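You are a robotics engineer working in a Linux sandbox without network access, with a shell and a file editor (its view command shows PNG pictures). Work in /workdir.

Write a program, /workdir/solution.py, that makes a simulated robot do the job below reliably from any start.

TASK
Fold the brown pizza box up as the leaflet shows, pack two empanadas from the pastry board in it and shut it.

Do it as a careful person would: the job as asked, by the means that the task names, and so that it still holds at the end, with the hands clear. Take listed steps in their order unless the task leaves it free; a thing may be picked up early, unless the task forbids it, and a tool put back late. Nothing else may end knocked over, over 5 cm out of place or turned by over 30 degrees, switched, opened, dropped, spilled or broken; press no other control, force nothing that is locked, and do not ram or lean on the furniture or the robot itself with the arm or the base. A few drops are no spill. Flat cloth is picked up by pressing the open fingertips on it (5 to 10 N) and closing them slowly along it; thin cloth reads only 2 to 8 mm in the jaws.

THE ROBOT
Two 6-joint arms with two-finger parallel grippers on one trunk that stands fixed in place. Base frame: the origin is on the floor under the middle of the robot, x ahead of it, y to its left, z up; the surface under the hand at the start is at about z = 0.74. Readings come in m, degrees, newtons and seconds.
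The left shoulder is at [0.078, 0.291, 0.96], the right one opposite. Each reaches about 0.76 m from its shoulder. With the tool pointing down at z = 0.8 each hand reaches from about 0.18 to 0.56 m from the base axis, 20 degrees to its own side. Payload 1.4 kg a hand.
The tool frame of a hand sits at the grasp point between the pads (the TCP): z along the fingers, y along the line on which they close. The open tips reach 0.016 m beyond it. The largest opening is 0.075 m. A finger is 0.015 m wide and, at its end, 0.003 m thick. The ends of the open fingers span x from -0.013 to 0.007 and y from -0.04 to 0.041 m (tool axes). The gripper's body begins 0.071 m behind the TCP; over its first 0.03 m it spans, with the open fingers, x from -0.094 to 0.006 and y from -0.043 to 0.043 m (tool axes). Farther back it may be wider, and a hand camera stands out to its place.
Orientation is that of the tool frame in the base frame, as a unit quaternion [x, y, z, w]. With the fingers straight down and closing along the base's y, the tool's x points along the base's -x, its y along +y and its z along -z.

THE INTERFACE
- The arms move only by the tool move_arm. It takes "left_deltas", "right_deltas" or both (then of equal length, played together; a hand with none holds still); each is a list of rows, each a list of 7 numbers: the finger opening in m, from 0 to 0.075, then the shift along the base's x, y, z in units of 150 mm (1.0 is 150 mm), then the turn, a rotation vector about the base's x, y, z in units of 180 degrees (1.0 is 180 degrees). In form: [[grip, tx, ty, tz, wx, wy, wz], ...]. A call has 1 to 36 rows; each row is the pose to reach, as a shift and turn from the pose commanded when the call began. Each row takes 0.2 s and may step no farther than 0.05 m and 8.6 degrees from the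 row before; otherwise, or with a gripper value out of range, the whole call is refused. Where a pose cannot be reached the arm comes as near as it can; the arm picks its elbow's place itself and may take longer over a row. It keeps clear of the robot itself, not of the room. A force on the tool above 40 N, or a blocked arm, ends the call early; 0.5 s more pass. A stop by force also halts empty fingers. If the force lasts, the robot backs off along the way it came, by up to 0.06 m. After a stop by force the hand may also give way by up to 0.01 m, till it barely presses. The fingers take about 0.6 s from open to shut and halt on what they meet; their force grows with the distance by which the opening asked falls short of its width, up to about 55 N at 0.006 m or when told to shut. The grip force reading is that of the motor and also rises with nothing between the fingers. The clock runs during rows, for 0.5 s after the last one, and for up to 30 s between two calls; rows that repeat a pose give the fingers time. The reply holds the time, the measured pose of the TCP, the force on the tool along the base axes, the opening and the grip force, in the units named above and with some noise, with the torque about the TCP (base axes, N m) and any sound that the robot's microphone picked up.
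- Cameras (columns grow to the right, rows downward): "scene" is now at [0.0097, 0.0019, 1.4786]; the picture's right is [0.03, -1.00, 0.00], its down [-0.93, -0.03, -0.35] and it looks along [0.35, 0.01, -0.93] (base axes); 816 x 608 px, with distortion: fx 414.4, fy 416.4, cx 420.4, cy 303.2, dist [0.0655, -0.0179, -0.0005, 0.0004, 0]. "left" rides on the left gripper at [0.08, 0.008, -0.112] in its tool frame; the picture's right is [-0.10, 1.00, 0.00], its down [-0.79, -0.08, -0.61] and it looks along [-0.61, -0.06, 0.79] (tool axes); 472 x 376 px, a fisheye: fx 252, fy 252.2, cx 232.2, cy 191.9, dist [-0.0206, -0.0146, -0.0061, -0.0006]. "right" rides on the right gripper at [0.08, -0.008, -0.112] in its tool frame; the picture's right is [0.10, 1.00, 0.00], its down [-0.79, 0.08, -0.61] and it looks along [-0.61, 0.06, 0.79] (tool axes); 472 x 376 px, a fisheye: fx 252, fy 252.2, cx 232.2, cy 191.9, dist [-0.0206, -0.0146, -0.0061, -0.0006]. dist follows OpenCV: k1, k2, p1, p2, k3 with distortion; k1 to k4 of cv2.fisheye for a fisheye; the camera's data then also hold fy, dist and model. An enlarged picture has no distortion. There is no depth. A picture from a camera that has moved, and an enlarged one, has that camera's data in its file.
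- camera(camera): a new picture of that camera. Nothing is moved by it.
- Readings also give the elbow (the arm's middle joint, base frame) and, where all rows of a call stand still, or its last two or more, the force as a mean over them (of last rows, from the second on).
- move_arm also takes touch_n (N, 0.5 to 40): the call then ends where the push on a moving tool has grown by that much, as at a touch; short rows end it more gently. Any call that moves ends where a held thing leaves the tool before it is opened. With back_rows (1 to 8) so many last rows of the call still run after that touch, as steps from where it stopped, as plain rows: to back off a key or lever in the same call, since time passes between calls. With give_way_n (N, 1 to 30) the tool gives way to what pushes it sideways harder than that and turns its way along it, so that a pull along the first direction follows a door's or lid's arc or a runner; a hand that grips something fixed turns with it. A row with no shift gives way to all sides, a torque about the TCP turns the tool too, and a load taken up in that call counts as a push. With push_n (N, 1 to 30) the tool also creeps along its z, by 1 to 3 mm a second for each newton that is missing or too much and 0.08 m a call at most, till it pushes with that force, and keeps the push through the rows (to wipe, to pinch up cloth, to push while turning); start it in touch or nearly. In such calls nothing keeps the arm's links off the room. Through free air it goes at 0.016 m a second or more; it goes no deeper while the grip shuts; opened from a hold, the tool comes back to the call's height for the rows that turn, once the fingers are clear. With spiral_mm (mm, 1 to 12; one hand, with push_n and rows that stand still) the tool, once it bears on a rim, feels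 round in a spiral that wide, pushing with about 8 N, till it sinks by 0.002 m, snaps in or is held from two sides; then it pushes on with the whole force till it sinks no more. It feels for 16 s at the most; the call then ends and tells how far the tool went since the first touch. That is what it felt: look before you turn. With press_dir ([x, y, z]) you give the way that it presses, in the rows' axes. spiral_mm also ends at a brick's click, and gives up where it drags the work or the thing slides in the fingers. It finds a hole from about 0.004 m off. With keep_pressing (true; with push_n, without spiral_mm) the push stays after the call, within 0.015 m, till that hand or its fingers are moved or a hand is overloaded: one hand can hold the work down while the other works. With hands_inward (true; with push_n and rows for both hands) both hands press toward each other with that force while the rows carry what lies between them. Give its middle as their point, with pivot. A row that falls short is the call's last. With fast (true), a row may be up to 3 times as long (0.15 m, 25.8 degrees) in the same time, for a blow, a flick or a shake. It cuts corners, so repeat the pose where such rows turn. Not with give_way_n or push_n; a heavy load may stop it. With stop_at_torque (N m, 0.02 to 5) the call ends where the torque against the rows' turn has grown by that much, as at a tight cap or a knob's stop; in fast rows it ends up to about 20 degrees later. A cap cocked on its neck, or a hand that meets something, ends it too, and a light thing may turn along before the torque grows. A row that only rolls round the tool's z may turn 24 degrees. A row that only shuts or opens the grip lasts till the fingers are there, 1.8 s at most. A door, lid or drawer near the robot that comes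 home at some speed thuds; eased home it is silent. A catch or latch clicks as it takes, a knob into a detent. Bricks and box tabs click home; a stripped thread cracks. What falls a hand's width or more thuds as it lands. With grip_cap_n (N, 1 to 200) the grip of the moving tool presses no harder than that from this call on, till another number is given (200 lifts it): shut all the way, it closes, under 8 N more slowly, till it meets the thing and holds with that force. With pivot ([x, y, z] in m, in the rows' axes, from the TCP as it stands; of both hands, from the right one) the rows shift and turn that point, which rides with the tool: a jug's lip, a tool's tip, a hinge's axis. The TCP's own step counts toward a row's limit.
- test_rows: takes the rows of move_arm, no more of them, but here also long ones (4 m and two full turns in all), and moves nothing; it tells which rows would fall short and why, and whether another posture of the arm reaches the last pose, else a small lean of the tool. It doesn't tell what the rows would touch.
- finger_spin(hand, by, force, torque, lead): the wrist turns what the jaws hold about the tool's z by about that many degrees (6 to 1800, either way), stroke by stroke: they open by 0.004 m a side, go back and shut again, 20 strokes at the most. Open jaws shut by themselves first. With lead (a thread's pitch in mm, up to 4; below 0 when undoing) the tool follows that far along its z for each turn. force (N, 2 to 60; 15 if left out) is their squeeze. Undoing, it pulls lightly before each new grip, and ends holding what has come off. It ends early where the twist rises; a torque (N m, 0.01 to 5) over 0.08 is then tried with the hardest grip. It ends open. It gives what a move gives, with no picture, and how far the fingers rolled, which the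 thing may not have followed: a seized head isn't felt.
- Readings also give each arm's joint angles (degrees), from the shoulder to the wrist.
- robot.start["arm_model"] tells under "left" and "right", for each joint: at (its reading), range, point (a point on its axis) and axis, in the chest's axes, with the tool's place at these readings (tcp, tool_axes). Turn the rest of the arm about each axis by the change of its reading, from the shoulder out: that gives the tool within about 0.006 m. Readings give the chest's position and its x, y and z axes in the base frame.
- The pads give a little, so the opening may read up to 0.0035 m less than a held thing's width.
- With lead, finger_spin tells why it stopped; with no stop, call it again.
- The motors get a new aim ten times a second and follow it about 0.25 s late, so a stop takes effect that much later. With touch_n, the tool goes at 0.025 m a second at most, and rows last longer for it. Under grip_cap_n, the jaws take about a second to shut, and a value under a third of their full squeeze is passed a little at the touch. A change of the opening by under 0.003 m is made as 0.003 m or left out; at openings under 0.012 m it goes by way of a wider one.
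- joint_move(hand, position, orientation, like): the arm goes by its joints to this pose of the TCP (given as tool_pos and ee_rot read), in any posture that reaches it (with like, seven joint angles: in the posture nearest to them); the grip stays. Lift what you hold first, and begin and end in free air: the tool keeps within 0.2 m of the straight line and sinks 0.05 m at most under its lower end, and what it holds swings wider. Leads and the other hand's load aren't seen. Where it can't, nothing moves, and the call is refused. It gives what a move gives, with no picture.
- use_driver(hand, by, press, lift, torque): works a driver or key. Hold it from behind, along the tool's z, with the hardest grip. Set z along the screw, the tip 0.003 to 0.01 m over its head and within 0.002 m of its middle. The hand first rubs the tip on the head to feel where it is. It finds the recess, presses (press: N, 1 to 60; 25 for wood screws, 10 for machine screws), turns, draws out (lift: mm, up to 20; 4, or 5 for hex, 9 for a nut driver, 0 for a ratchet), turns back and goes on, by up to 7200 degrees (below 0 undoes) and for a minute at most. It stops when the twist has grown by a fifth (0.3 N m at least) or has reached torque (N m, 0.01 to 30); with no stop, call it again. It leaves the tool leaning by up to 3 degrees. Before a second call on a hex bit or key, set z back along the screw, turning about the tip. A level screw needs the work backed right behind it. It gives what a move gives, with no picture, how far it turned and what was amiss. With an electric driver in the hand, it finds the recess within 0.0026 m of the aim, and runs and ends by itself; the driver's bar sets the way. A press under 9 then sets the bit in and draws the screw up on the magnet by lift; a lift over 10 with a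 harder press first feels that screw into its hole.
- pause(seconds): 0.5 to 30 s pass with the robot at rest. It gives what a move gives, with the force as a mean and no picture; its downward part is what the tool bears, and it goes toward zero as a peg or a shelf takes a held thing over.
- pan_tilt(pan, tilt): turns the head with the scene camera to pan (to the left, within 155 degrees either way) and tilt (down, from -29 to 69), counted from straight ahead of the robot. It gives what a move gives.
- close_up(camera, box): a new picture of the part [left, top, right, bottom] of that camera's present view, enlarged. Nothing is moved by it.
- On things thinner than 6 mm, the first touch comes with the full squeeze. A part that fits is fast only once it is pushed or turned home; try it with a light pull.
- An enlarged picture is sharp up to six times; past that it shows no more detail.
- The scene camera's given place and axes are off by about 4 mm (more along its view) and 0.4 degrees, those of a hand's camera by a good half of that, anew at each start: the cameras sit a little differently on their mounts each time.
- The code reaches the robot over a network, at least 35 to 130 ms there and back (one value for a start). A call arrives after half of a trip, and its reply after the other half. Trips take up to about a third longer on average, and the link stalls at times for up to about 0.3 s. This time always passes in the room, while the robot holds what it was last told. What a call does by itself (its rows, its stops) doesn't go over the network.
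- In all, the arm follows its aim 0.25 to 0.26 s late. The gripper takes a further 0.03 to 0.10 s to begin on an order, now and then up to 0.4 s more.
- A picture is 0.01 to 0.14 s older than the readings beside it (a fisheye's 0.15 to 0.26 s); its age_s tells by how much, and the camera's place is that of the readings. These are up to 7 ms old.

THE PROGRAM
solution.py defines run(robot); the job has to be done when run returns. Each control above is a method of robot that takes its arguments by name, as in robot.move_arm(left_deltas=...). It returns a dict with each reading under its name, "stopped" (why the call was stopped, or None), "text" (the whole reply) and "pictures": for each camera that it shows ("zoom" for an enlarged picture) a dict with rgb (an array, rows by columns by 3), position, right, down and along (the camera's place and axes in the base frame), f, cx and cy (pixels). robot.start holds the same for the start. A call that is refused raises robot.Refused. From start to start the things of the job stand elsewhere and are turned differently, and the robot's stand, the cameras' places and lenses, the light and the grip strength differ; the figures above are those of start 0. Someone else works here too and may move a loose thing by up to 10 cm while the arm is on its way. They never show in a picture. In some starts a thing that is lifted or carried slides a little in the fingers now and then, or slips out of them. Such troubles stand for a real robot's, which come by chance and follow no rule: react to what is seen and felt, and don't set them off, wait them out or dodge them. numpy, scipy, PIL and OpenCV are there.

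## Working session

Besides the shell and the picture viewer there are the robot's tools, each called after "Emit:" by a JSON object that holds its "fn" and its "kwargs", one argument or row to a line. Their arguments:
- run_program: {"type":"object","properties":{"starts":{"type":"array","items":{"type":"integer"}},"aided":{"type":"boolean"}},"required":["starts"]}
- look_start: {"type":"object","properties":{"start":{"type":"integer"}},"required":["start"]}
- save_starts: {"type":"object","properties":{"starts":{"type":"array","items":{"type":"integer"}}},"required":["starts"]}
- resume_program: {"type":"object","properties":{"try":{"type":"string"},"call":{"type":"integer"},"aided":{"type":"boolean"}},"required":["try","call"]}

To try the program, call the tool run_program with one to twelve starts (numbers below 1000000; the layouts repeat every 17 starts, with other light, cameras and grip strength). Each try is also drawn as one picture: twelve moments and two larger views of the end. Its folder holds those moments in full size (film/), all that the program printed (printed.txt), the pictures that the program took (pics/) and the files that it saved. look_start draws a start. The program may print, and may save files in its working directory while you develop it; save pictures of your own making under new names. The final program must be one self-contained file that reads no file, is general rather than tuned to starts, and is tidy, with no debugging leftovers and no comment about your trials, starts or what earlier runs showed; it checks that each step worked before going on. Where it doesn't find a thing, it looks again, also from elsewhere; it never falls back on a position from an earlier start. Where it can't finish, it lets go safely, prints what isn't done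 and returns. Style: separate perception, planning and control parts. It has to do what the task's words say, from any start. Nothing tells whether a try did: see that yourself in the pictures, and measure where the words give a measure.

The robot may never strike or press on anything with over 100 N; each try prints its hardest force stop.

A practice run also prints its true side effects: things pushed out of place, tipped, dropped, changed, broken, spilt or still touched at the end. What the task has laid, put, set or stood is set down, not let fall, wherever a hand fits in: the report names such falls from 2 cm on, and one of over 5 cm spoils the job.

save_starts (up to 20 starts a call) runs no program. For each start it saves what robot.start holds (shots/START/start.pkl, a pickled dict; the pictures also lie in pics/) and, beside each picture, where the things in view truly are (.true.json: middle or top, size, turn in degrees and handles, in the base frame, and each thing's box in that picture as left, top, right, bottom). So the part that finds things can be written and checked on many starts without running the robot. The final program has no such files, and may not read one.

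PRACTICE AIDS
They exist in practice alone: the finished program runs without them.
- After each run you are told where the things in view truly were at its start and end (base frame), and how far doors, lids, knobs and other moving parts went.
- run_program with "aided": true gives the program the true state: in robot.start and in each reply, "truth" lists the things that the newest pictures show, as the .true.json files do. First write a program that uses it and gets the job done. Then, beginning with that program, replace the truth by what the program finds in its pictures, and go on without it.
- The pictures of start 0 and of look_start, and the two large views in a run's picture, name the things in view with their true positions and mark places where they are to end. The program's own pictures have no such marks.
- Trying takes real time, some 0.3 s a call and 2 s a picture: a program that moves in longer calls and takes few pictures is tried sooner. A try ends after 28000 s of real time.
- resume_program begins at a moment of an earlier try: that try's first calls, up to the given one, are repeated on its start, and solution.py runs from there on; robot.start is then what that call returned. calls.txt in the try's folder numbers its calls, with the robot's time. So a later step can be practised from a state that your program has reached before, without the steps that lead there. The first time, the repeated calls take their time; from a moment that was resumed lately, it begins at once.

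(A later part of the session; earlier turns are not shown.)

```bash
cd /workdir && cat src/a_base.py src/g_job.py
```

```text
"""Folds a pizza box from its flat blank, packs two empanadas in it and shuts it.

Lengths are in millimetres, forces in newtons and angles in degrees; only the arms'
joints are in radians. Places on the box are (u, v, z): from the middle of its floor,
v toward the lid, u across, z above the table. With the lid on the robot's left, the
"far" parts are at +u and the "near" ones at -u.

Parts: the box's shape, perception, the arms' kinematics, planning, control, the job.
"""
import copy
import itertools
from contextlib import suppress
from dataclasses import dataclass, field, replace
from functools import cached_property, lru_cache
from math import acos, asin, atan2, cos, sin

import cv2
import numpy as np
from scipy.optimize import least_squares
from scipy.spatial import cKDTree
from scipy.spatial.transform import Rotation

X, Y, Z = np.eye(3)
DOWN = np.diag([-1.0, 1.0, -1.0])
HANDS = ("left", "right")


class Setback(Exception):
    """An attempt has to be broken off; the step can be tried again after a look."""


class NoWay(Setback):
    """A move is not possible; nothing has moved."""


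class GiveUp(Exception):
    """The job cannot be finished."""


def cos_sin(degrees):
    return np.cos(np.radians(degrees)), np.sin(np.radians(degrees))


def cross(a, b):
    return np.array([a[1] * b[2] - a[2] * b[1], a[2] * b[0] - a[0] * b[2], a[0] * b[1] - a[1] * b[0]])


def norm(v):
    return float(np.sqrt(np.dot(v, v)))


def from_rotvec(vector):
    return cv2.Rodrigues(np.asarray(vector, float))[0]


def to_rotvec(matrix):
    return Rotation.from_matrix(matrix).as_rotvec()


def turn(axis, degrees):
    return from_rotvec(np.asarray(axis, float) * np.radians(degrees) / max(norm(axis), 1e-12))


def wrap(degrees):
    return (degrees + 180) % 360 - 180


def other(hand):
    return HANDS[hand == "left"]


# ---------------------------------------------------------------------------------------
# The box's shape
# ---------------------------------------------------------------------------------------

CARD = 3.0
HALF_U, HALF_V = 81.5, 76.5     # the floor, to its creases
SIDE_V = 73.5                   # the sides end here, and the ears begin
WALL = 43.1                     # a wall, from crease to crease
WALL_TOP = 6.6
LID_U, LID_LENGTH = 77.3, 142.9
SIDES = {"near": -1, "far": 1}


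class Panel:
    """A convex piece of the flat blank that hangs on its parent along its first edge."""

    def __init__(self, parent, corners):
        self.parent = parent
        flat = np.array(corners, float)
        edges = np.roll(flat, -1, axis=0) - flat
        normals = edges[:, ::-1] * [1, -1] / np.linalg.norm(edges, axis=1)[:, None]
        self.normals = normals * np.sign(((flat - flat.mean(0)) * normals).sum(1))[:, None]
        self.offsets = (flat * self.normals).sum(1)
        self.corners = np.c_[flat, np.full(len(flat), CARD / 2)]
        self.hinge = self.corners[:2].mean(0)
        self.outward = np.r_[-self.normals[0], 0]
        self.length = ((self.corners - self.hinge) @ self.outward).max()


def _panels():
    def strip(v0, half0, v1, half1):
        return [(-half0, v0), (half0, v0), (half1, v1), (-half1, v1)]

    panels = {
        "floor": Panel(None, strip(-HALF_V, HALF_U, HALF_V, HALF_U)),
        "front wall": Panel("floor", strip(-HALF_V, 83, -119.7, 83)),
        "wall top": Panel("front wall", strip(-119.7, 79, -126.3, 78.6)),
        "inner wall": Panel("wall top", strip(-126.3, 78.6, -168.6, 75.9)),
        "back wall": Panel("floor", strip(HALF_V, 82.5, 119.6, 82.5)),
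        "lid": Panel("back wall", strip(119.6, LID_U, 262.5, LID_U)),
        "flap": Panel("lid", strip(262.5, 72.3, 296.3, 60.4)),
    }
    for name, sign in SIDES.items():
        for part, parent, corners in (
            ("side", "floor", [(HALF_U, -SIDE_V), (HALF_U, SIDE_V), (124.7, SIDE_V), (124.7, -SIDE_V)]),
            ("front ear", name + " side",
             [(84.3, -SIDE_V), (122.4, -SIDE_V), (122.4, -109.5), (112.6, -129.2), (84.3, -129.2)]),
            ("back ear", name + " side",
             [(84.3, SIDE_V), (122.4, SIDE_V), (122.4, 103.4), (112.6, 123.2), (84.3, 123.2)]),
            ("wing", "lid", [(LID_U, 125.5), (LID_U, 254.8), (112, 241.5), (112, 164.2), (105.5, 149.8),
                             (98.5, 139.3), (91.3, 131.3), (84.5, 127.3)]),
        ):
            panels[f"{name} {part}"] = Panel(parent, [(sign * u, v) for u, v in corners])
    return panels


PANELS = _panels()

# One half of the flat blank's outer edge, in runs without a slit.
OUTLINE = (
    [(0, -167.6), (27.1, -167.6), (29.2, -170.6), (60.4, -170.6), (62.3, -167.6), (75.9, -167.6), (79, -119.7)],
    [(84.3, -120), (84.3, -129.2), (112.6, -129.2), (122.4, -109.5), (122.4, -73.6), (124.7, -73.6),
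     (124.7, 73.6), (122.4, 73.6), (122.4, 103.4), (112.6, 123.2), (84.3, 123.2)],
    [(84.5, 127.3), (91.3, 131.3), (98.5, 139.3), (105.5, 149.8), (112, 164.2), (112, 241.5), (77.3, 254.8),
     (77.3, 262.5), (72.3, 262.5), (60.4, 296.3), (0, 296.3)],
)


class Box:
    """Where the box lies, and how far each crease is folded (0 flat, 90 square)."""

    def __init__(self, origin, yaw, angles=None):
        self.origin = np.array(origin, float)
        self.yaw = float(yaw)
        self.axes = turn(Z, yaw)
        self.angles = {**dict.fromkeys(PANELS, 0.0), **(angles or {})}
        self._frames = None

    def placed(self, x, y, yaw):
        return Box((x, y, self.origin[2]), yaw, self.angles)

    def folded(self, angles):
        return Box(self.origin, self.yaw, {**self.angles, **angles})

    @property
    def place(self):
        return np.array([*self.origin[:2], self.yaw])

    @property
    def swing(self):
        return self.angles["back wall"] + self.angles["lid"]

    def way_to(self, goal):
        """About how far the card has to move to lie like the goal."""
        return norm((goal.place - self.place) * (1, 1, 2.5))

    def point(self, local):
        return self.origin + np.asarray(local, float) @ self.axes.T

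    def local(self, point):
        return (np.asarray(point) - self.origin) @ self.axes

    def holds(self, xy):
        return bool(np.all(np.abs(self.local([*xy, 0])[:2]) < (HALF_U, HALF_V)))

    def frames(self):
        """For each panel the rotation and shift that take it from the flat blank into the room."""
        if self._frames is None:
            self._frames = {"floor": (self.axes, self.origin)}
            for name, panel in PANELS.items():
                if panel.parent:
                    rotation, shift = self._frames[panel.parent]
                    fold = turn(cross(panel.outward, Z), self.angles[name])
                    self._frames[name] = (rotation @ fold, shift + rotation @ (panel.hinge - fold @ panel.hinge))
        return self._frames

    def corners(self):
        return {name: PANELS[name].corners @ r.T + t for name, (r, t) in self.frames().items()}

    def distance(self, points, ignore=()):
        """About how near the points come to the card."""
        nearest = np.inf
        for name, (rotation, shift) in self.frames().items():
            if name not in ignore and len(points):
                flat = (points - shift) @ rotation
                beside = (flat[:, :2] @ PANELS[name].normals.T - PANELS[name].offsets).max(1)
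                nearest = min(nearest, np.hypot(np.maximum(beside, 0), flat[:, 2] - CARD / 2).min() - CARD / 2)
        return nearest


# ---------------------------------------------------------------------------------------
# The job
# ---------------------------------------------------------------------------------------

class Step:
    """A part of the job: when it is done, which strokes may do it, and what they should leave.

    `teams` gives alternatives; each is a list of strokes for the working hand, and maybe one for the other.
    """

    tries, needed = 4, True
    result = {}         # the creases as the step should leave them
    watch = {}          # the creases to measure after each attempt, with their least and most angle
    stages = ({},)      # the states in which it calls for different strokes
    headroom = 80       # how high a hand has to rise to be clear of the box

    def __init__(self):
        self.upset = False      # the last attempt was broken off
        self.chosen = ()        # its strokes
        self.failed = []        # the stances of attempts that came to nothing

    def weigh(self, strokes):
        for stroke in strokes:
            stroke.cost += self.failed.count(stroke.stance)
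        return strokes

    def perform(self, job, stroke, holder=None):
        if holder:
            job.bring(holder)
            holder.run(job.bot)
        own = {stroke.panel: (0, stroke.MOST)} if isinstance(stroke, Pinch) else None
        job.bring(stroke, own if isinstance(stroke, Curl) else None)
        stroke.run(job.bot)
        if own:
            job.box = job.glance(stroke.hand, own)
        else:
            self.review(job, stroke)

    def review(self, job, stroke):
        job.park(stroke.hand, box=job.box.folded(self.result))
        job.look(self.watch, self.result)

    def progress(self, box):
        return sum(box.angles[name] for name in self.watch)


def pinches(kind, box, panel, asides=(0,)):
    along_u = PANELS[panel].outward[0] == 0
    cameras = {"left": (180,) if along_u else (90, 270), "right": (180,) if along_u else (270, 90)}
    usual = "right" if panel == "inner wall" else "left"
    return [([kind(hand, box, camera, lean, cost + i / 4 + (hand != usual) / 2, panel=panel, aside=aside)
              for hand in HANDS for i, aside in enumerate(asides)
              for camera, lean, cost in level_stances(cameras[hand], (0, 10, -8, 20))],)]


class RaiseSide(Step):
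    tries = 10

    def __init__(self, side):
        super().__init__()
        self.what, self.sign, self.panel = f"raise the {side} side", SIDES[side], side + " side"
        ears = [f"{side} {end} ear" for end in ("front", "back")]
        self.result = {self.panel: 86, **dict.fromkeys(ears, -20)}
        self.watch = {self.panel: (0, 95), **dict.fromkeys(ears, (-50, 0))}
        self.stages = ({self.panel: 0}, {self.panel: 12})

    def done(self, job):
        return job.box.angles[self.panel] >= 79

    def teams(self, box):
        if box.angles[self.panel] < (20 if self.upset else 5):
            return pinches(FirstLift, box, self.panel, (0, 20, -20))
        teams = []
        for hand, way, cameras in (("left", 1, (90, 270, 135, 225, 180)), ("right", -1, (270, 90, 225, 135, 180))):
            sweeps = [Sweep(hand, box, camera, lean, cost + i / 2 + (way < 0) / 2, panel=self.panel, aside=way * aside)
                      for i, aside in enumerate((10, 40))
                      for camera, lean, cost in stances(cameras if self.sign > 0 else cameras[:2],
                                                        (0, 12 * self.sign), (0, 15 * way, 30 * way))]
            spots = [(u, -way * v) for v in (15, 40) for u in (0, -20 * self.sign)]
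            teams.append((sweeps, holders(other(hand), box, spots, 22)))
        return teams


class FoldEar(Step):
    def __init__(self, side, end):
        super().__init__()
        self.what, self.side, self.end = f"fold the {side} {end} ear in", side, end
        self.ear = f"{side} {end} ear"
        self.result, self.watch = {self.ear: 87}, {self.ear: (-50, 100), side + " side": (55, 95)}

    def done(self, job):
        return job.box.angles[self.ear] >= 72

    def teams(self, box):
        way, teams = 1 if self.end == "back" else -1, []
        bearings = ((180 + 90 * way, 0), (180 + 70 * way, 0), (180 + 55 * way, 0), (180, 55), (180 - 20 * way, 50))
        for hand, outward in (("left", 1), ("right", -1)):
            folds = [EarFold(hand, box, camera, lean, cost + i / 4 + (outward != way), side=self.side, end=self.end,
                             swivel=swivel) for i, (bearing, swivel) in enumerate(bearings)
                     for camera, lean, cost in stances((bearing,), (0, -9, 6), np.array([0, 12, 22, -8]) * outward)]
            spots = [(0, -95 * way)] if outward == way else [(-u * SIDES[self.side], 100 * way) for u in (45, 62)]
            teams.append((folds, holders(other(hand), box, spots, 20)))
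        return teams


class StraightenSide(Step):
    tries, needed = 2, False

    def __init__(self, side):
        super().__init__()
        self.what, self.sign, self.panel = f"straighten the {side} side", SIDES[side], side + " side"
        self.result, self.watch, self.stages = {self.panel: 86}, {self.panel: (55, 95)}, ({self.panel: 72},)

    def done(self, job):
        return job.box.angles[self.panel] >= 82

    def teams(self, box):
        return [([Straighten(hand, box, *stance, panel=self.panel, aside=35 * way)
                  for stance in stances(cameras, (14 * self.sign, 5 * self.sign), (0, 15 * way, 30 * way))],
                 holders(other(hand), box, [(0, -95 * way)], 20))
                for hand, way, cameras in (("right", -1, (270, 125, 235, 180)), ("left", 1, (90, 235, 125, 180)))]


class CloseFront(Step):
    what, tries, headroom = "fold the front wall over and click its tabs in", 10, 110
    result = {"front wall": 89.5, "wall top": 87, "inner wall": 92.5, "near side": 89.5, "far side": 89.5,
              **{f"{side} {end} ear": 88 for side in SIDES for end in ("front", "back")}}
    watch = {"front wall": (0, 95), "wall top": (0, 100), "inner wall": (0, 115)}
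    stages = ({}, {"inner wall": 10})

    def done(self, job):
        return job.bot.clicks > 0 and self.progress(job.box) > 245

    def teams(self, box):
        if self.progress(box) < (15 if self.upset else 4.5):
            return pinches(FirstLift, box, "inner wall", (0, -15))
        rolls = [FrontWall("right", box, *stance) for stance in level_stances((180,), (12, 0, 25))]
        return [(rolls, holders("left", box, [(0, 50), (0, 35), (0, 95)], 22))]


class BendFlap(Step):
    """The flap is left springy: pressing on the front wall from inside, it is what keeps the lid shut."""

    tries = 9

    def __init__(self, panel, enough):
        super().__init__()
        self.what, self.panel, self.enough = f"bend the lid's {panel} up", panel, enough
        self.result, self.watch = {panel: enough + 6}, {panel: (0, 100)}
        self.stages = ({panel: 0}, {panel: 25})

    def done(self, job):
        return job.box.angles[self.panel] >= self.enough

    def teams(self, box):
        kind = FirstLift if box.angles[self.panel] < 13 else Curl
        return pinches(kind, box, self.panel, (0, -15) if self.panel == "flap" else (10, 20))


class CreaseBackWall(Step):
    what, headroom = "crease the back wall", 190
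    result, watch = {"back wall": 31}, {"back wall": (0, 70), "lid": (0, 50)}

    def done(self, job):
        return job.box.angles["back wall"] >= 20

    def teams(self, box):
        lifts = [RaiseLid("left", box, camera, lean, cost + (side == "far"), side=side) for side in SIDES
                 for camera, lean, cost in stances((90, 270), (0, -8), (0, 10))]
        holds = [Hold("right", box, *stance, spot=(0, -15), force=15)
                 for stance in stances((180,), (0, -15), (-35, -25, -42))]
        return [(lifts, holds)]


class Pack(Step):
    what, tries = "pack two empanadas", 7
    SPOTS = ((32, 5), (-32, 5))

    def done(self, job):
        return len(job.packed()) >= 2

    def teams(self, box, spot=SPOTS[0], grasps=((24, 0), (32, 0))):
        return [([Place("right", box, camera, grasp, i / 2 + abs(grasp[0] - 24) / 15 + abs(grasp[1]) / 5, spot=spot)
                  for i, camera in enumerate((270, 90)) for grasp in grasps],)]

    def perform(self, job, _):
        fetch = self.plan(job)
        job.travel("right", fetch.hover())
        fetch.aim_at(job.eyes.empanada_under("right", fetch.empanada))
        try:
            fetch.run(job.bot)
            fetch.place.box = job.glance("right", loaded=True)
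            fetch.place.run(job.bot)
        except Setback:
            if fetch.holds(job.bot):
                fetch.put_back(job.bot)
            raise
        job.park("right")
        job.look(whole=True)

    def plan(self, job):
        """An empanada that lies in the box but in the way of a second one is put right first."""
        box = job.box
        settled = [e for e in job.packed()
                   if abs(box.local([*e.middle, 0])[0]) > 18 and abs(wrap(2 * (e.yaw - box.yaw - 90))) < 40]
        spot = self.SPOTS[any(box.local([*e.middle, 0])[0] > 0 for e in settled)]
        grasps = list(itertools.product((24, 14, 32, 4), (0, -8, 8, -15, 15, -22, 22)))
        places = [place for place in self.teams(box, spot, grasps)[0][0] if job.planner.shapes(place, 0)]
        fetches = [Fetch("right", box, camera, place.grasp, place.cost + 20 * (not box.holds(e.middle))
                         + norm(e.middle - box.origin[:2]) / 200, empanada=e, place=place)
                   for e in job.empanadas if not any(e is s for s in settled)
                   for camera in (e.yaw + 180, e.yaw) for place in places]
        chosen = job.planner.choose([(self.weigh(fetches),)])
        if not chosen:
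            raise Setback("no empanada is seen within reach")
        self.chosen = chosen
        return chosen[0]


class ShutLid(Step):
    what, tries, headroom = "shut the lid", 6, 210
    result, watch = {"back wall": 89, "lid": 91, "flap": 87}, {"back wall": (15, 93), "lid": (0, 95)}

    def done(self, job):
        return job.box.angles["back wall"] > 82 and job.box.swing > 176

    def teams(self, box):
        return [([LidPush("left", box, *stance) for stance in stances((180, 150, 210), (0, -12, 12), (32, 24, 40))],
                 [Tuck("right", box, *stance) for stance in stances((180,), (0, -12, -24), (-15, -21))])]

    def perform(self, job, push, tuck):
        job.bring(tuck)
        tuck.run(job.bot)
        job.bring(push)
        push.run(job.bot, tuck)
        self.review(job, tuck)


def make_steps():
    return [RaiseSide("far"), RaiseSide("near"),
            *(FoldEar(side, end) for side in ("near", "far") for end in ("back", "front")),
            StraightenSide("far"), StraightenSide("near"), CloseFront(),
            BendFlap("far wing", 86), BendFlap("near wing", 86), BendFlap("flap", 44),
            CreaseBackWall(), Pack(), ShutLid()]


class Job:
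    TABLE = 740.0
    GAZES = ((15, 62), (40, 55), (-20, 55), (10, 45))       # pan and tilt
    VIEWS = ((90, (-60, 90, 72), (0, 0)), (90, (110, 40, 72), (0, 10)), (130, (20, -60, 72), (0, 25)),
             (180, (-30, -90, 72), (-10, 0)), (170, (0, 20, 90), (-25, 0)), (180, (-20, 150, 120), (5, 20)),
             (245, (60, 110, 72), (0, 0)))                  # the left hand's bearing, place and lean

    def __init__(self, robot):
        self.bot = Bot(robot)
        self.eyes, self.planner = Eyes(self.bot), Planner(self.bot.arms)
        self.box, self.empanadas = Box((400, 100, self.TABLE), 0), []
        self.sightings = {hand: ([], []) for hand in HANDS}
        self.steps = make_steps()

    def prepare(self):
        self.persist("find the box", self.survey)
        self.persist("move the box within reach", self.relocate)
        for hand in HANDS:
            self.persist("calibrate an arm", lambda: self.calibrate(hand))

    def work(self):
        while self.steps:
            self.achieve(self.steps[0])
            self.steps.pop(0)

    def persist(self, what, action, tries=4):
        for _ in range(tries):
            try:
                return action()
            except Setback as setback:
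                note("SETBACK", what, setback)
                self.recover(Step())
        raise GiveUp(f"could not {what}")

    def achieve(self, step):
        for _ in range(step.tries):
            if step.done(self):
                break
            note_step(self, step)
            before = step.progress(self.box)
            try:
                step.perform(self, *self.strokes_for(step))
                step.upset = False
            except Setback as setback:
                note("SETBACK", step.what, setback)
                step.upset = True
                self.recover(step)
            if step.upset or (step.watch and step.progress(self.box) < before + 3):
                step.failed += [stroke.stance for stroke in step.chosen]
        if step.needed and not step.done(self):
            raise GiveUp(f"could not {step.what}")
        self.box = self.box.folded({name: angle for name, angle in step.result.items() if name not in step.watch})

    def strokes_for(self, step):
        for _ in range(3):
            step.chosen = self.planner.choose([list(map(step.weigh, team)) for team in step.teams(self.box)]) or ()
            if step.chosen:
                note("strokes", step.chosen)
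                self.park(other(step.chosen[-1].hand), only=True)
                return step.chosen
            self.park()
            self.look(whole=True)
            self.relocate()
        raise Setback("the hands cannot reach")

    # Seeing

    def survey(self):
        self.park()
        for pan, tilt in self.GAZES:
            self.bot.call("pan_tilt", pan=pan, tilt=tilt)
            box = self.eyes.find_blank(self.TABLE)
            if box:
                self.box = box
                return self.look(whole=True)
        raise Setback("the blank is not seen")

    def look(self, watch=None, guess=None, whole=False):
        self.box = self.eyes.box_from_above(self.box, watch or {}, guess or {})
        note_look(self, "look", self.box, watch)
        if whole:
            self.empanadas, self.planner.surroundings = self.eyes.table(self.box)

    def glance(self, hand, watch=None, loaded=False):
        box = self.eyes.box_from_hand(hand, self.box, watch or {}, loaded)
        note_look(self, "glance " + hand, box, watch)
        return box

    def packed(self):
        return [e for e in self.empanadas if np.all(np.abs(self.box.local([*e.middle, 0])[:2]) < (56, 30))]

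    def calibrate(self, hand):
        """Finds where the hand really is from its camera's views of the flat blank, and from a touch."""
        arm, (sightings, touches) = self.bot.arms[hand], self.sightings[hand]
        way, fresh = 1 if hand == "left" else -1, []
        for bearing, (u, v, z), (lean_u, lean_v) in self.VIEWS:
            cameras = [180 + way * (bearing + more - 180) for more in (0, 20, -20)]
            views = [Peer(hand, self.box, camera, lean, cost + i / 2, place=(u + more, way * v, z))
                     for i, more in enumerate((0, -50, 50))
                     for camera, lean, cost in stances(cameras, lean_u + np.array([0, -15, 15]),
                                                       way * (lean_v + np.array([0, 15, -15])))]
            chosen = self.planner.choose([(views,)], spare=1)
            if chosen:
                self.travel(hand, chosen[0].hover())
                self.bot.settle(hand, 1)
                fresh += self.eyes.sight_hand(hand, self.box)
        self.park(hand)
        before = self.box
        self.look()
        if norm(self.box.place - before.place) > 3:
            raise Setback("the blank has moved")
        sightings += fresh
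        if len(sightings) < 4 or not arm.calibrate(sightings, touches):
            raise Setback("too few views of the blank agree")
        for spots in ([(-60, 60 * way), (0, 60 * way)], [(90, 0), (50, 20 * way)]):
            chosen = self.planner.choose([(holders(hand, self.box, spots, 6),)])
            if chosen:
                self.bring(chosen[0])
                chosen[0].run(self.bot)
                touches.append((arm.joints - arm.offsets, self.TABLE + CARD - 0.3))
                arm.calibrate(sightings, touches)
                self.lift(hand, Step.headroom)
        self.park(hand)

    # Moving

    def travel(self, hand, aim, box=None):
        self.bot.play({hand: self.planner.route(hand, aim, box or self.box)}, NO_CAP)

    def bring(self, stroke, watch=None):
        """Takes the hand to the stroke's start, and sets the stroke by what the hand's camera sees there."""
        self.travel(stroke.hand, stroke.hover())
        self.bot.pin_down(stroke.hand)
        stroke.box = self.glance(stroke.hand, watch)

    def lift(self, hand, height):
        """Lets go, takes the load off the hand and raises it straight up, as far as it can go of that way."""
        arm = self.bot.arms[hand]
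        aim, up = arm.aim, arm.headroom(self.TABLE + height - arm.shape.hand[:, 2].min())
        opening = min(arm.opening + 10, WIDEST) if aim.opening == SHUT else aim.opening
        if up > 12 or aim.wrench.any() or aim.opening == SHUT:
            outward = Y if hand == "left" else -Y
            for aside in (0 * Y, 30 * outward, 30 * X, 70 * outward, 50 * (outward - X)):
                with suppress(NoWay):
                    self.bot.move({hand: [Aim(aim.tcp + aside / 5, aim.axes, opening, rows=3),
                                          Aim(aim.tcp + aside + up * Z, aim.axes, opening)]}, speed=120)
                    return
            raise NoWay(f"the {hand} hand cannot rise")

    def park(self, first="left", only=False, height=Step.headroom, box=None):
        for hand in (first,) if only else (first, other(first)):
            place = np.array(self.planner.PARK[hand], float)
            if norm(self.bot.arms[hand].aim.tcp - place) > 40:
                self.lift(hand, height)
                self.travel(hand, Aim(place, DOWN), box)
            self.bot.pin_down(hand)

    def relocate(self):
        needs, angles = [], {}
        for step in self.steps:
            needs += [(step.teams, {**angles, **stage}) for stage in (step.stages if needs else ({}, *step.stages[1:]))]
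            angles = {**angles, **step.result}
        strokes = self.planner.relocation(self.box, needs)
        if not strokes:
            raise Setback("no place for the box")
        start, goal = self.box, strokes[0].way[-1]
        if start.way_to(goal) < 6:
            return
        if len(strokes) == 1:
            self.bring(strokes[0])
        else:
            for drag in strokes:
                self.travel(drag.hand, drag.hover())
            self.look()
            if start.way_to(self.box) > 20:
                raise Setback("the box has moved")
        strokes[0].run(self.bot, *strokes[1:])
        self.box = goal
        self.park()
        self.look(whole=True)

    def recover(self, step):
        """Gets the hands clear after a setback, and looks what has become of things."""
        for first, height in zip(HANDS * 2, [step.headroom] * 2 + [Step.headroom] * 2):
            try:
                self.park(first, height=height)
                return self.look(step.watch, step.result, whole=True) if self.eyes.table_edges else None
            except Setback as setback:
                note("SETBACK in recovery", setback)
        raise GiveUp("could not get the hands clear and see the box again")

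    def let_go(self):
        for hand in HANDS:
            with suppress(Setback):
                self.lift(hand, Step.headroom)


def run(robot):
    job = Job(robot)
    try:
        job.prepare()
        job.work()
    except GiveUp as reason:
        job.let_go()
        print(f"Gave up: {reason}. Not done: {'; '.join(step.what for step in job.steps)}.")
```

```bash
cd /workdir && cat src/b_perception.py src/d_eyes.py
```

```text
# ---------------------------------------------------------------------------------------
# Perception
# ---------------------------------------------------------------------------------------

class View:
    """A picture with its camera. `hidden` marks the pixels that the robot itself covers."""

    def __init__(self, picture):
        self.rgb = np.asarray(picture["rgb"])
        self.origin = 1000 * np.array(picture["position"], float)
        self.axes = Rotation.from_matrix([picture[k] for k in ("right", "down", "along")]).as_matrix()
        self.focal = np.array([picture["f"], picture.get("fy", picture["f"])], float)
        self.centre = np.array([picture["cx"], picture["cy"]], float)
        self.fisheye = picture.get("model") == "fisheye"
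        self.dist = picture.get("dist")
        self.hidden = np.zeros(self.rgb.shape[:2], np.uint8)

    def moved(self, rotation, shift):
        """The same picture with the camera's pose put through a rigid motion."""
        view = copy.copy(self)
        view.origin, view.axes = rotation @ self.origin + shift, self.axes @ rotation.T
        return view

    def project(self, points):
        seen = (np.asarray(points) - self.origin) @ self.axes.T
        xy, depth, k = seen[..., :2], seen[..., 2:], self.dist
        if self.fisheye:
            r = np.linalg.norm(xy, axis=-1, keepdims=True) + 1e-9
            t = np.minimum(np.arctan2(r, depth), 1.35)
            xy = xy / r * t * (1 + k[0] * t ** 2 + k[1] * t ** 4 + k[2] * t ** 6 + k[3] * t ** 8)
        else:
            xy = xy / np.maximum(depth, 20)
            if k is not None:
                xy = np.clip(xy, -1.3, 1.3)
                x, y, r2 = xy[..., 0], xy[..., 1], (xy ** 2).sum(-1)
                grow = 1 + k[0] * r2 + k[1] * r2 ** 2 + k[4] * r2 ** 3
                xy = np.stack([x * grow + 2 * k[2] * x * y + k[3] * (r2 + 2 * x * x),
                               y * grow + 2 * k[3] * x * y + k[2] * (r2 + 2 * y * y)], -1)
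        return self.centre + self.focal * xy

    def hide(self, solids, margin):
        """Marks what the convex hulls of these point sets cover, grown by `margin` pixels."""
        for solid in solids:
            solid = solid[(solid - self.origin) @ self.axes[2] > 20]
            if len(solid) > 2:
                hull = cv2.convexHull(np.clip(self.project(solid), -8000, 8000).astype(np.int32))
                cv2.fillConvexPoly(self.hidden, hull, 1)
                cv2.polylines(self.hidden, [hull], True, 1, 2 * margin + 1)
        if self.fisheye:
            rows, columns = np.indices(self.hidden.shape)
            self.hidden[np.hypot(columns - self.centre[0], rows - self.centre[1]) > 0.95 * self.focal[0]] = 1


def sample(image, pixels, border=None):
    mode = cv2.BORDER_REPLICATE if border is None else cv2.BORDER_CONSTANT
    return cv2.remap(image, pixels.astype(np.float32), None, cv2.INTER_LINEAR, borderMode=mode,
                     borderValue=border or 0)


def disc(radius):
    return cv2.getStructuringElement(cv2.MORPH_ELLIPSE, (2 * int(radius) + 1,) * 2)


class TopView:
    """A view cast onto a level plane: columns run along x and rows along y, `cell` mm apart."""

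    def __init__(self, view, height, low, high, cell):
        self.camera, self.height, self.low, self.cell = view.origin, height, np.array(low, float), cell
        x, y = np.meshgrid(*(np.arange(a, b, cell) for a, b in zip(low, high)))
        self.xy = np.stack([x, y], -1)
        pixels = view.project(np.dstack([x, y, np.full_like(x, height, float)]))
        self.rgb = sample(view.rgb, pixels)
        self.seen = sample(view.hidden.astype(np.float32), pixels, border=1) < 0.01

    def shadow(self, box):
        """The cells that the box covers as seen from the camera."""
        mask = np.zeros(self.seen.shape, np.uint8)
        for corners in box.corners().values():
            rays = corners - self.camera
            xy = self.camera[:2] + rays[:, :2] * ((self.height - self.camera[2]) / rays[:, 2:])
            cv2.fillConvexPoly(mask, np.round((xy - self.low) / self.cell * 8).astype(np.int32), 1, shift=3)
        return mask


def log_colours(rgb, blur=1.0):
    return np.log(cv2.GaussianBlur(rgb.astype(np.float32), (0, 0), blur) + 5).transpose(2, 0, 1)


def tan(rgb):
    """Highest for brown card, lower for grey and white things, lowest for red ones."""
    red, green, blue = log_colours(rgb)
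    return (green - blue) - 0.6 * (red - green)


def card_votes(colour, level, seen):
    """+1 where a pixel has the card's colour, -1 where it has not, 0 where nothing is seen."""
    return (np.clip((colour - 0.5 * level) / (0.25 * level), -1, 1) * seen).astype(np.float32)


def card_colour(rgb, seen, card):
    """The picture's tan, counted from that of a grey thing, and the card's own level in it."""
    colour = tan(rgb)
    level = np.median(colour[card & seen]) if (card & seen).sum() > 200 else np.percentile(colour[seen], 93)
    return colour - (level - CARD_TAN), CARD_TAN


CARD_TAN = 0.28
WORKSPACE = (100, -650), (900, 700)


def search_box(view, box, yaws):
    """The place, anywhere in the workspace, where the box's outline best matches card-coloured cells."""
    top = TopView(view, box.origin[2] + CARD, *WORKSPACE, cell=4)
    votes = card_votes(*card_colour(top.rgb, top.seen, np.zeros_like(top.seen)), top.seen)
    reach, best = 340, (-np.inf, box)
    patch = TopView(view, top.height, box.origin[:2] - reach, box.origin[:2] + reach + 1, top.cell)
    for yaw in yaws:
        inside = patch.shadow(box.placed(*box.origin[:2], yaw))
        template = 2.0 * inside - cv2.dilate(inside, disc(4))
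        match = cv2.filter2D(votes, -1, template.astype(np.float32), borderType=cv2.BORDER_CONSTANT)
        _, score, _, (column, row) = cv2.minMaxLoc(match)
        if score > best[0]:
            best = (score, box.placed(*top.xy[row, column], yaw))
    return best[1]


class BoxMatch:
    """Scores states of the box in one view by the card they cover and the cut edges they explain."""

    EDGE_WEIGHT = 1.0

    def __init__(self, view, box):
        self.view = view
        self.pixel = norm(box.origin - view.origin) / view.focal[0]
        self.line = max(1, int(round(2 / self.pixel)))
        seen = view.hidden == 0
        inside = cv2.erode((self.draw(box) > 0).astype(np.uint8), disc(4)) > 0
        self.votes = card_votes(*card_colour(view.rgb, seen, inside), seen)
        light = log_colours(view.rgb, 0.6)[1]
        slope = np.hypot(cv2.Sobel(light, -1, 1, 0), cv2.Sobel(light, -1, 0, 1)) / (8 * self.pixel)
        self.edges = (cv2.GaussianBlur(np.minimum(slope / 0.15, 1), (0, 0), 0.7 / self.pixel) - 0.3) * seen
        self.edges = self.edges.astype(np.float32)

    def draw(self, box):
        """1 where the box shows a face, 3 where it shows a free edge."""
        image = np.zeros(self.view.hidden.shape, np.uint8)
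        corners, frames = box.corners(), box.frames()
        depth = {name: norm(c.mean(0) - self.view.origin) - 1.5 * c[:, 2].mean() for name, c in corners.items()}
        for name in sorted(corners, key=depth.get, reverse=True):
            rim = corners[name]
            if self.view.fisheye:
                rim = (rim[:, None] + (np.roll(rim, -1, 0) - rim)[:, None] * np.arange(4)[:, None] / 4).reshape(-1, 3)
            across = frames[name][0][:, 2] * CARD / 2
            pixels = np.round(self.view.project([rim, rim + across, rim - across]) * 8).astype(np.int32)
            cv2.fillConvexPoly(image, cv2.convexHull(pixels[1:].reshape(-1, 2)), 1, shift=3)
            if name.split()[-1] in ("side", "ear", "wing", "flap") or name == "inner wall":
                free = np.roll(pixels[0], -(4 if self.view.fisheye else 1), 0)
                cv2.polylines(image, [free[:len(free) - 3 * self.view.fisheye]], False, 3, self.line, shift=3)
        return image

    def score(self, box):
        """In square millimetres of matching picture."""
        total, image = 0, self.draw(box)
        for values, mask in ((self.votes, image), (self.EDGE_WEIGHT * self.edges, image & 2)):
            total += cv2.mean(values, mask)[0] * cv2.countNonZero(mask)
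        return total * self.pixel ** 2

    def agreement(self, box):
        """The share of the box's seen pixels that look like card, and the share of it that is seen."""
        covered = self.votes[self.draw(box) > 0]
        seen = np.count_nonzero(covered)
        return (covered > 0).sum() / max(seen, 1), seen / max(len(covered), 1)


def fit_box(matches, box, ranges=None):
    """Adjusts the box's place, and the creases in `ranges` within their (least, most), to the views."""
    ranges = ranges or {}
    names = list(ranges)
    start = np.r_[box.place, [np.clip(box.angles[name], *ranges[name]) for name in names]]
    low, high = np.array([(-np.inf, np.inf)] * 3 + [ranges[name] for name in names], float).T
    spread = np.r_[10, 10, 5, (high - low)[3:] / 4]

    def state(x):
        return box.placed(*x[:3]).folded(dict(zip(names, x[3:])))

    def score(x):
        return sum(match.score(state(x)) for match in matches) - 5 * (((x - start) / spread) ** 2).sum()

    def climb(x, value, moves):
        for move in moves:
            for sign in (1, -1):
                while True:
                    trial = np.clip(x + sign * move, low, high)
                    gain = score(trial) - value
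                    if gain <= 0:
                        break
                    x, value = trial, value + gain
        return x, value

    units = np.diag(np.r_[1, 1, 0.4, np.full(len(names), 2.0)])
    swings = [units[2] + np.radians(0.4) * 100 * np.r_[box.axes[:2, 0], np.zeros(len(start) - 2)]]
    swings += [units[3 + i] - units[3 + names.index(PANELS[name].parent)]
               for i, name in enumerate(names) if PANELS[name].parent in names]
    moves = np.vstack([units, swings])
    x, value = start, score(start)
    for scale in (4, 2, 1, 1, 0.5, 0.25):
        x, value = climb(x, value, scale * moves)
        for i in range(3, len(x)) if scale in (4, 2) else ():
            for angle in np.arange(low[i], high[i], 5):
                trial = np.where(np.arange(len(x)) == i, angle, x)
                x, value = max((x, value), (trial, score(trial)), key=lambda pair: pair[1])
    return state(x)


def outline_samples(box, nearest, step):
    """Points on the flat blank's edge, with their outward normals, that have the table beside them."""
    points, normals = [], []
    for run in OUTLINE:
        for a, b in zip(np.array(run[:-1]), np.array(run[1:])):
            length = norm(b - a)
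            along = (b - a) / length
            for d in np.arange(2 + step / 2, length - 2, step) if length > 7 else ():
                for sign in (1, -1):
                    points.append([*(a + d * along) * [sign, 1], CARD])
                    normals.append([sign * along[1], -along[0], 0])
    points, normals = box.point(points), np.array(normals) @ box.axes.T
    beside_table = points[:, 0] + 10 * normals[:, 0] > nearest
    return points[beside_table], normals[beside_table]


def sight_blank(view, box, nearest):
    """The rigid motion that puts the view's camera right, judged by the flat blank's outline.

    Returns its rotation and shift, and the number of outline samples that agree with it.
    """
    (points, normals), middle = outline_samples(box, nearest, 4), box.point((0, 60, CARD))
    image = np.sqrt(cv2.GaussianBlur(view.rgb[..., 1].astype(np.float32), (0, 0), 0.7) + 4)
    hidden = view.hidden.astype(np.float32)

    def corrected(x):
        rotation = from_rotvec(x[3:] / 200)
        return rotation, middle + x[:3] - rotation @ middle

    def pixels(x, at=points):
        return view.moved(*corrected(x)).project(at)

    x = np.zeros(6)
    for reach in (10, 7, 4, 3, 2):
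        at = pixels(x)
        along = pixels(x, points + np.cross(Z, normals)) - at
        along /= np.linalg.norm(along, axis=1)[:, None] + 1e-9
        out = along[:, ::-1] * [1, -1]
        out *= np.sign(((pixels(x, points + normals) - at) * out).sum(1))[:, None]
        steps = np.arange(-reach - 1, reach + 1.1, 0.5)
        lines = at[:, None] + steps[:, None] * out[:, None]
        profile = sum(sample(image, lines + k * along[:, None]) for k in (-1, 0, 1)) / 3
        drop, steps = profile[:, :-4] - profile[:, 4:], steps[2:-2]
        peak = np.clip(np.argmax(drop * (1 - 0.3 * np.abs(steps) / reach), 1), 1, len(steps) - 2)
        a, b, c = (drop[np.arange(len(peak)), peak + k] for k in (-1, 0, 1))
        offset = steps[peak] + 0.5 * np.clip(0.5 * (a - c) / np.minimum(a - 2 * b + c, -1e-6), -1, 1)
        found, usable = at + offset[:, None] * out, (b > 0.8) & (sample(hidden, lines, border=1).max(1) < 0.01)

        def misfit(x):
            return np.r_[((found - pixels(x)) * out).sum(1) * usable, 0.01 * x]

        x = least_squares(misfit, x, loss="cauchy", f_scale=max(0.3, reach / 8), max_nfev=12).x
    return *corrected(x), int((usable & (np.abs(misfit(x)[:-6]) < 1)).sum())


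def aim_at_blank(view, box, nearest):
    """The view turned about its camera till the blank's outline lies on an edge from light to dark."""
    points, normals = outline_samples(box, nearest, 8)
    inner, outer = points - 4 * normals, points + 4 * normals
    image = np.sqrt(cv2.GaussianBlur(view.rgb[..., 1].astype(np.float32), (0, 0), 1.5) + 4)
    slides = np.array(list(itertools.product(range(-39, 40, 3), repeat=2)))
    best = (-np.inf, view)
    for roll in range(-10, 11, 2):
        spin = turn(Z, roll)[:2, :2]
        a, b = ((view.project(p) - view.centre) @ spin.T + view.centre + slides[:, None] for p in (inner, outer))
        usable = sample(view.hidden.astype(np.float32), b, border=1) < 0.01
        scores = (np.clip(sample(image, a) - sample(image, b), -1, 2) * usable).sum(1)
        if scores.max() > best[0]:
            right, down = slides[scores.argmax()] / view.focal
            rotation = from_rotvec(np.array([down, -right, -np.radians(roll)]) @ view.axes)
            best = (scores.max(), view.moved(rotation, view.origin - rotation @ view.origin))
    return best[1]


@dataclass
class Empanada:
    middle: np.ndarray      # x, y
    yaw: float              # of its long axis
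    foot: float             # the height of what it lies on


EMPANADA_HEIGHT, BOARD_HEIGHT = 30, 14


def find_empanadas(view, ground, low, high):
    """The golden half-moons in this part of the room, taken to lie on something `ground` high."""
    top = TopView(view, ground + 0.45 * EMPANADA_HEIGHT, low, high, cell=2)
    colour = np.where(top.seen, tan(top.rgb), -1).astype(np.float32)
    colour = cv2.morphologyEx(colour, cv2.MORPH_CLOSE, disc(2))
    golden = cv2.morphologyEx(colour, cv2.MORPH_TOPHAT, disc(18))
    mask = (golden > 0.14) & (colour > 0.2) & (cv2.GaussianBlur(top.rgb[..., 1], (0, 0), 1) > 35)
    count, labels = cv2.connectedComponents(cv2.morphologyEx(mask.astype(np.uint8), cv2.MORPH_OPEN, disc(4)))
    found = []
    for label in range(1, count):
        blob = (labels == label).astype(np.uint8)
        strength = np.percentile(colour[blob > 0], 75)
        cv2.fillConvexPoly(blob, cv2.convexHull(cv2.findNonZero(blob)), 1)
        xy = top.xy[blob > 0]
        axes = np.linalg.eigh(np.cov(xy.T))[1]
        across, along = ((xy - xy.mean(0)) @ axes).T
        whole = top.seen[cv2.dilate(blob, disc(1)) > 0].all()
        if whole and strength > 0.36 and 62 < np.ptp(along) < 125 and 25 < np.ptp(across) < 66:
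            to_crimp = -np.sign((along ** 2 * across).mean())
            middle = xy.mean(0) + axes[:, 0] * (TO_CRIMP * to_crimp + (across.max() + across.min()) / 2)
            found.append(Empanada(middle, np.degrees(atan2(axes[1, 1], axes[0, 1])) % 180, ground))
    return found


TO_CRIMP = 3


def find_table_edges(view, box):
    """The least x and the greatest y at which the table is known to be there."""
    def lines(axis, low, high):
        top = TopView(view, box.origin[2], low, high, cell=2)
        red, green, _ = log_colours(top.rgb, 0.8)
        masked = ~top.seen | (cv2.dilate(top.shadow(box), disc(5)) > 0) | (green > np.log(150))
        green, redness, masked, places = (a.T if axis else a for a in (green, red - green, masked, top.xy[..., axis]))
        steps = np.abs(green[:, 4:] - green[:, :-4]) + 2 * np.abs(redness[:, 4:] - redness[:, :-4])
        steps, masked = cv2.dilate(steps, np.ones((1, 3))), cv2.dilate(masked.astype(np.uint8), np.ones((1, 7))) > 0
        return [(place, np.percentile(step[~mask], 35))
                for place, step, mask in zip(places[0, 2:], steps.T, masked.T[2:]) if (~mask).sum() > 40]

    rim = np.vstack(list(box.corners().values()))
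    low, high = rim.min(0), rim.max(0)
    near = lines(0, (100, -300), (max(box.origin[0] - 50, 300), 400))
    nearest = max([x - 4 for x, step in near if step > 0.6], default=min(near[0][0] if near else np.inf, low[0] + 20))
    left = lines(1, (nearest + 30, high[1] - 20), (nearest + 350, max(high[1] + 50, 680)))
    return nearest, min([y for y, step in left if step > 0.23], default=left[-1][0] if left else high[1])


class Surroundings:
    """A map of how high things other than the box stand on the table, and of where the table is."""

    CELL = 4
    LEAN = 4.0      # a standing leaflet rises at most so many mm for each mm behind its foot

    def __init__(self, view, box, empanadas, nearest, leftmost):
        self.table, self.nearest, self.leftmost = box.origin[2], nearest, leftmost
        top = TopView(view, self.table, *WORKSPACE, self.CELL)
        self.low, self.size = top.low, np.array(top.seen.shape)
        (red, green, _), card = log_colours(top.rgb), top.shadow(box)
        on_card = (card > 0) & top.seen
        around = (cv2.dilate(card, disc(10)) > cv2.dilate(card, disc(3))) & top.seen
        light, redness = ((np.median(a[around]) + np.median(a[on_card])) / 2 for a in (green, red - green))
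        pale = (green > light) & (red - green < min(redness, np.median((red - green)[on_card]) + 0.08))
        standing_out = cv2.morphologyEx(np.where(top.seen, green, 9).astype(np.float32), cv2.MORPH_TOPHAT, disc(14)) > 0.6
        things = ((pale | standing_out) & top.seen & (cv2.dilate(card, disc(2)) == 0)
                  & (top.xy[..., 0] > nearest + 8) & (top.xy[..., 1] < leftmost))
        things = cv2.morphologyEx(things.astype(np.uint8), cv2.MORPH_OPEN, disc(1))
        count, labels = cv2.connectedComponents(things)
        self.heights, (self.food, self.board) = np.zeros(labels.shape, np.float32), np.zeros((2, *labels.shape), bool)
        for label in range(1, count):
            blob = (labels == label).astype(np.uint8)
            area, hull = blob.sum() * self.CELL ** 2, blob.copy()
            cv2.fillConvexPoly(hull, cv2.convexHull(cv2.findNonZero(blob)), 1)
            food = any(hull[self.cells(e.middle[None])] for e in empanadas)
            if area > 40000 or (blob[:, -1].sum() > 20 and not food):
                behind_foot = np.cumsum(np.maximum.accumulate(blob, 1), 1) * self.CELL
                self.heights = np.maximum(self.heights, np.minimum(behind_foot * self.LEAN, 285), dtype=np.float32)
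            elif area > 12000 or food:
                self.food |= hull > 0
                self.board |= (hull > 0) & (area > 12000)
            elif area > 400:
                self.heights = np.maximum(self.heights, blob * np.float32(110))
        self._padded = {}

    def padded(self, margin, at_food):
        if (margin, at_food) not in self._padded:
            heights = np.maximum(self.heights, self.food * np.float32(0 if at_food else BOARD_HEIGHT + EMPANADA_HEIGHT))
            self._padded[margin, at_food] = cv2.dilate(heights, disc(np.ceil(margin / self.CELL)))
        return self._padded[margin, at_food]

    def cells(self, points):
        index = np.round((points[:, :2] - self.low) / self.CELL).astype(int)[:, ::-1]
        return tuple(np.clip(index, 0, self.size - 1).T)

    def clear_of(self, points, margin, at_food=False):
        heights = self.padded(margin, at_food)[self.cells(points)]
        return not np.any((heights > 0) & (points[:, 2] - self.table < heights + margin / 2))

    def on_table(self, points, margin):
        """Whether those of the points that lie at the table's height have the table under them."""
        low = points[points[:, 2] < self.table + 4]
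        return bool(np.all((low[:, 0] > self.nearest + margin) & (low[:, 1] < self.leftmost - margin)))


class Eyes:
    """Takes pictures with the robot masked out, through cameras that have been put right."""

    SHELF = np.array([(x, y, 900.0) for x in (-100, 160) for y in np.linspace(-430, 430, 9)])
    LOAD = np.array([(x, y, z - 0.4 * x) for x in (-55, 60) for y in (-28, 28) for z in (-14, 20)])

    def __init__(self, bot):
        self.bot = bot
        self.head_motion, self.last_whole, self.table_edges = (np.eye(3), np.zeros(3)), None, None

    def scene(self, middle=None, radius=None):
        """The whole view, or the part that shows `radius` to either side of `middle`."""
        if middle is None:
            view = self.last_whole = View(self.bot.call("camera", camera="scene")["pictures"]["scene"])
        else:
            whole = self.last_whole.moved(*self.head_motion)
            size = np.array(whole.hidden.shape[::-1])
            half = radius * whole.focal[0] / ((middle - whole.origin) @ whole.axes[2]) * size / size[0]
            centre = np.clip(whole.project(middle), half, size - half)
            part = np.r_[centre - half, centre + half].astype(int).tolist()
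            view = View(self.bot.call("close_up", camera="scene", box=part)["pictures"]["zoom"])
        view = view.moved(*self.head_motion)
        view.hide([self.SHELF] + [solid for arm in self.bot.arms.values() for solid in arm.shape.solids()], 3)
        return view

    def around(self, box):
        rim = np.vstack(list(box.corners().values()))
        return self.scene((rim.min(0) + rim.max(0)) / 2, max(np.ptp(rim[:, 1]) / 2, np.ptp(rim[:, 0]) / 1.5) + 50)

    def hand(self, hand, loaded=False):
        picture, arm = self.bot.call("camera", camera=hand)["pictures"][hand], self.bot.arms[hand]
        view, pose = View(picture).moved(*arm.camera_motion()), arm.pose
        load = [self.LOAD @ pose.axes.T + pose.tcp] if loaded else []
        view.hide(arm.shape.solids()[:3] + self.bot.arms[other(hand)].shape.solids() + load, 7)
        return view

    def find_blank(self, table):
        """Finds the flat blank anywhere in view and the table's edges, and puts the scene camera right."""
        self.head_motion, self.table_edges = (np.eye(3), np.zeros(3)), None
        whole = self.scene()
        box = search_box(whole, Box((400, 100, table), 0), range(-180, 180, 5))
        box = fit_box([BoxMatch(whole, box)], box)
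        view = self.around(box)
        note_view(self, "blank", view, box)
        match = BoxMatch(view, box)
        box = fit_box([match], box)
        *motion, agreeing = sight_blank(view, box, find_table_edges(whole, box)[0])
        note("blank", box.place, match.agreement(box), agreeing, np.degrees(to_rotvec(motion[0])) * 10)
        if min(match.agreement(box)) < 0.7 or agreeing < 120:
            return None
        self.head_motion, self.table_edges = motion, find_table_edges(whole.moved(*motion), box)
        note("edges", self.table_edges)
        return box

    def box_from_above(self, box, watch, guess):
        for _ in range(3):
            view = self.around(box)
            match = BoxMatch(view, box)
            note_view(self, "scene", view, box, watch, guess)
            starts = [box, box.folded(guess)] if guess else [box]
            fitted = max((fit_box([match], start, watch) for start in starts), key=match.score)
            if match.agreement(fitted)[0] > 0.85 and norm(fitted.origin - box.origin) < 25:
                return fitted
            note("lost", match.agreement(fitted), fitted.place - box.place)
            box = search_box(self.scene(), fitted, np.arange(-45, 46, 5) + box.yaw)
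        raise Setback("the box is not seen")

    def box_from_hand(self, hand, box, watch, loaded):
        view = self.hand(hand, loaded)
        match = BoxMatch(view, box)
        note_view(self, hand, view, box, watch, {})
        fitted = fit_box([match], box, watch)
        if match.agreement(fitted)[0] < 0.85 or box.way_to(fitted) > 22:
            note("lost", match.agreement(fitted), fitted.place - box.place)
            raise Setback("the box is not where it was")
        return fitted

    def sight_hand(self, hand, box):
        """One sighting for `Arm.calibrate`, or none if too little of the blank's outline is found."""
        arm, view = self.bot.arms[hand], self.hand(hand)
        note_view(self, "sight " + hand, view, box)
        aimed = aim_at_blank(view, box, self.table_edges[0])
        *motion, agreeing = sight_blank(aimed, box, self.table_edges[0])
        seen, (rotation, shift) = aimed.moved(*motion), arm.camera_motion()
        turned = seen.axes.T @ view.axes
        note("sighting", hand, agreeing, np.degrees(to_rotvec(turned)), seen.origin - view.origin)
        tcp = seen.origin + turned @ (rotation @ arm.read_tcp + shift - view.origin)
        return [(arm.joints - arm.offsets, tcp, turned @ rotation @ arm.read_axes)] if agreeing > 60 else []

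    def table(self, box):
        """The empanadas, and the map of all that stands around the box."""
        view, table = self.scene(), box.origin[2]
        note_view(self, "whole", view, box, {}, {})
        empanadas = find_empanadas(view, table + BOARD_HEIGHT, *WORKSPACE)
        surroundings = Surroundings(view, box, empanadas, *self.table_edges)
        for empanada in empanadas:
            if not surroundings.board[surroundings.cells(empanada.middle[None])][0]:
                foot = table + CARD * box.holds(empanada.middle)
                empanada.middle += (empanada.middle - view.origin[:2]) * (empanada.foot - foot) / (view.origin[2] - foot)
                empanada.foot = foot
        note_food(empanadas)
        return empanadas, surroundings

    def empanada_under(self, hand, empanada):
        view = self.hand(hand)
        note_view(self, "pick", view, None, empanada, {})
        found = find_empanadas(view, empanada.foot, empanada.middle - 130, empanada.middle + 130)
        note_food(found)
        found = [e for e in found if norm(e.middle - empanada.middle) < 30 and abs(wrap(2 * (e.yaw - empanada.yaw))) < 50]
        if not found:
            raise Setback("the empanada is not where it was")
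        return found[0]
```

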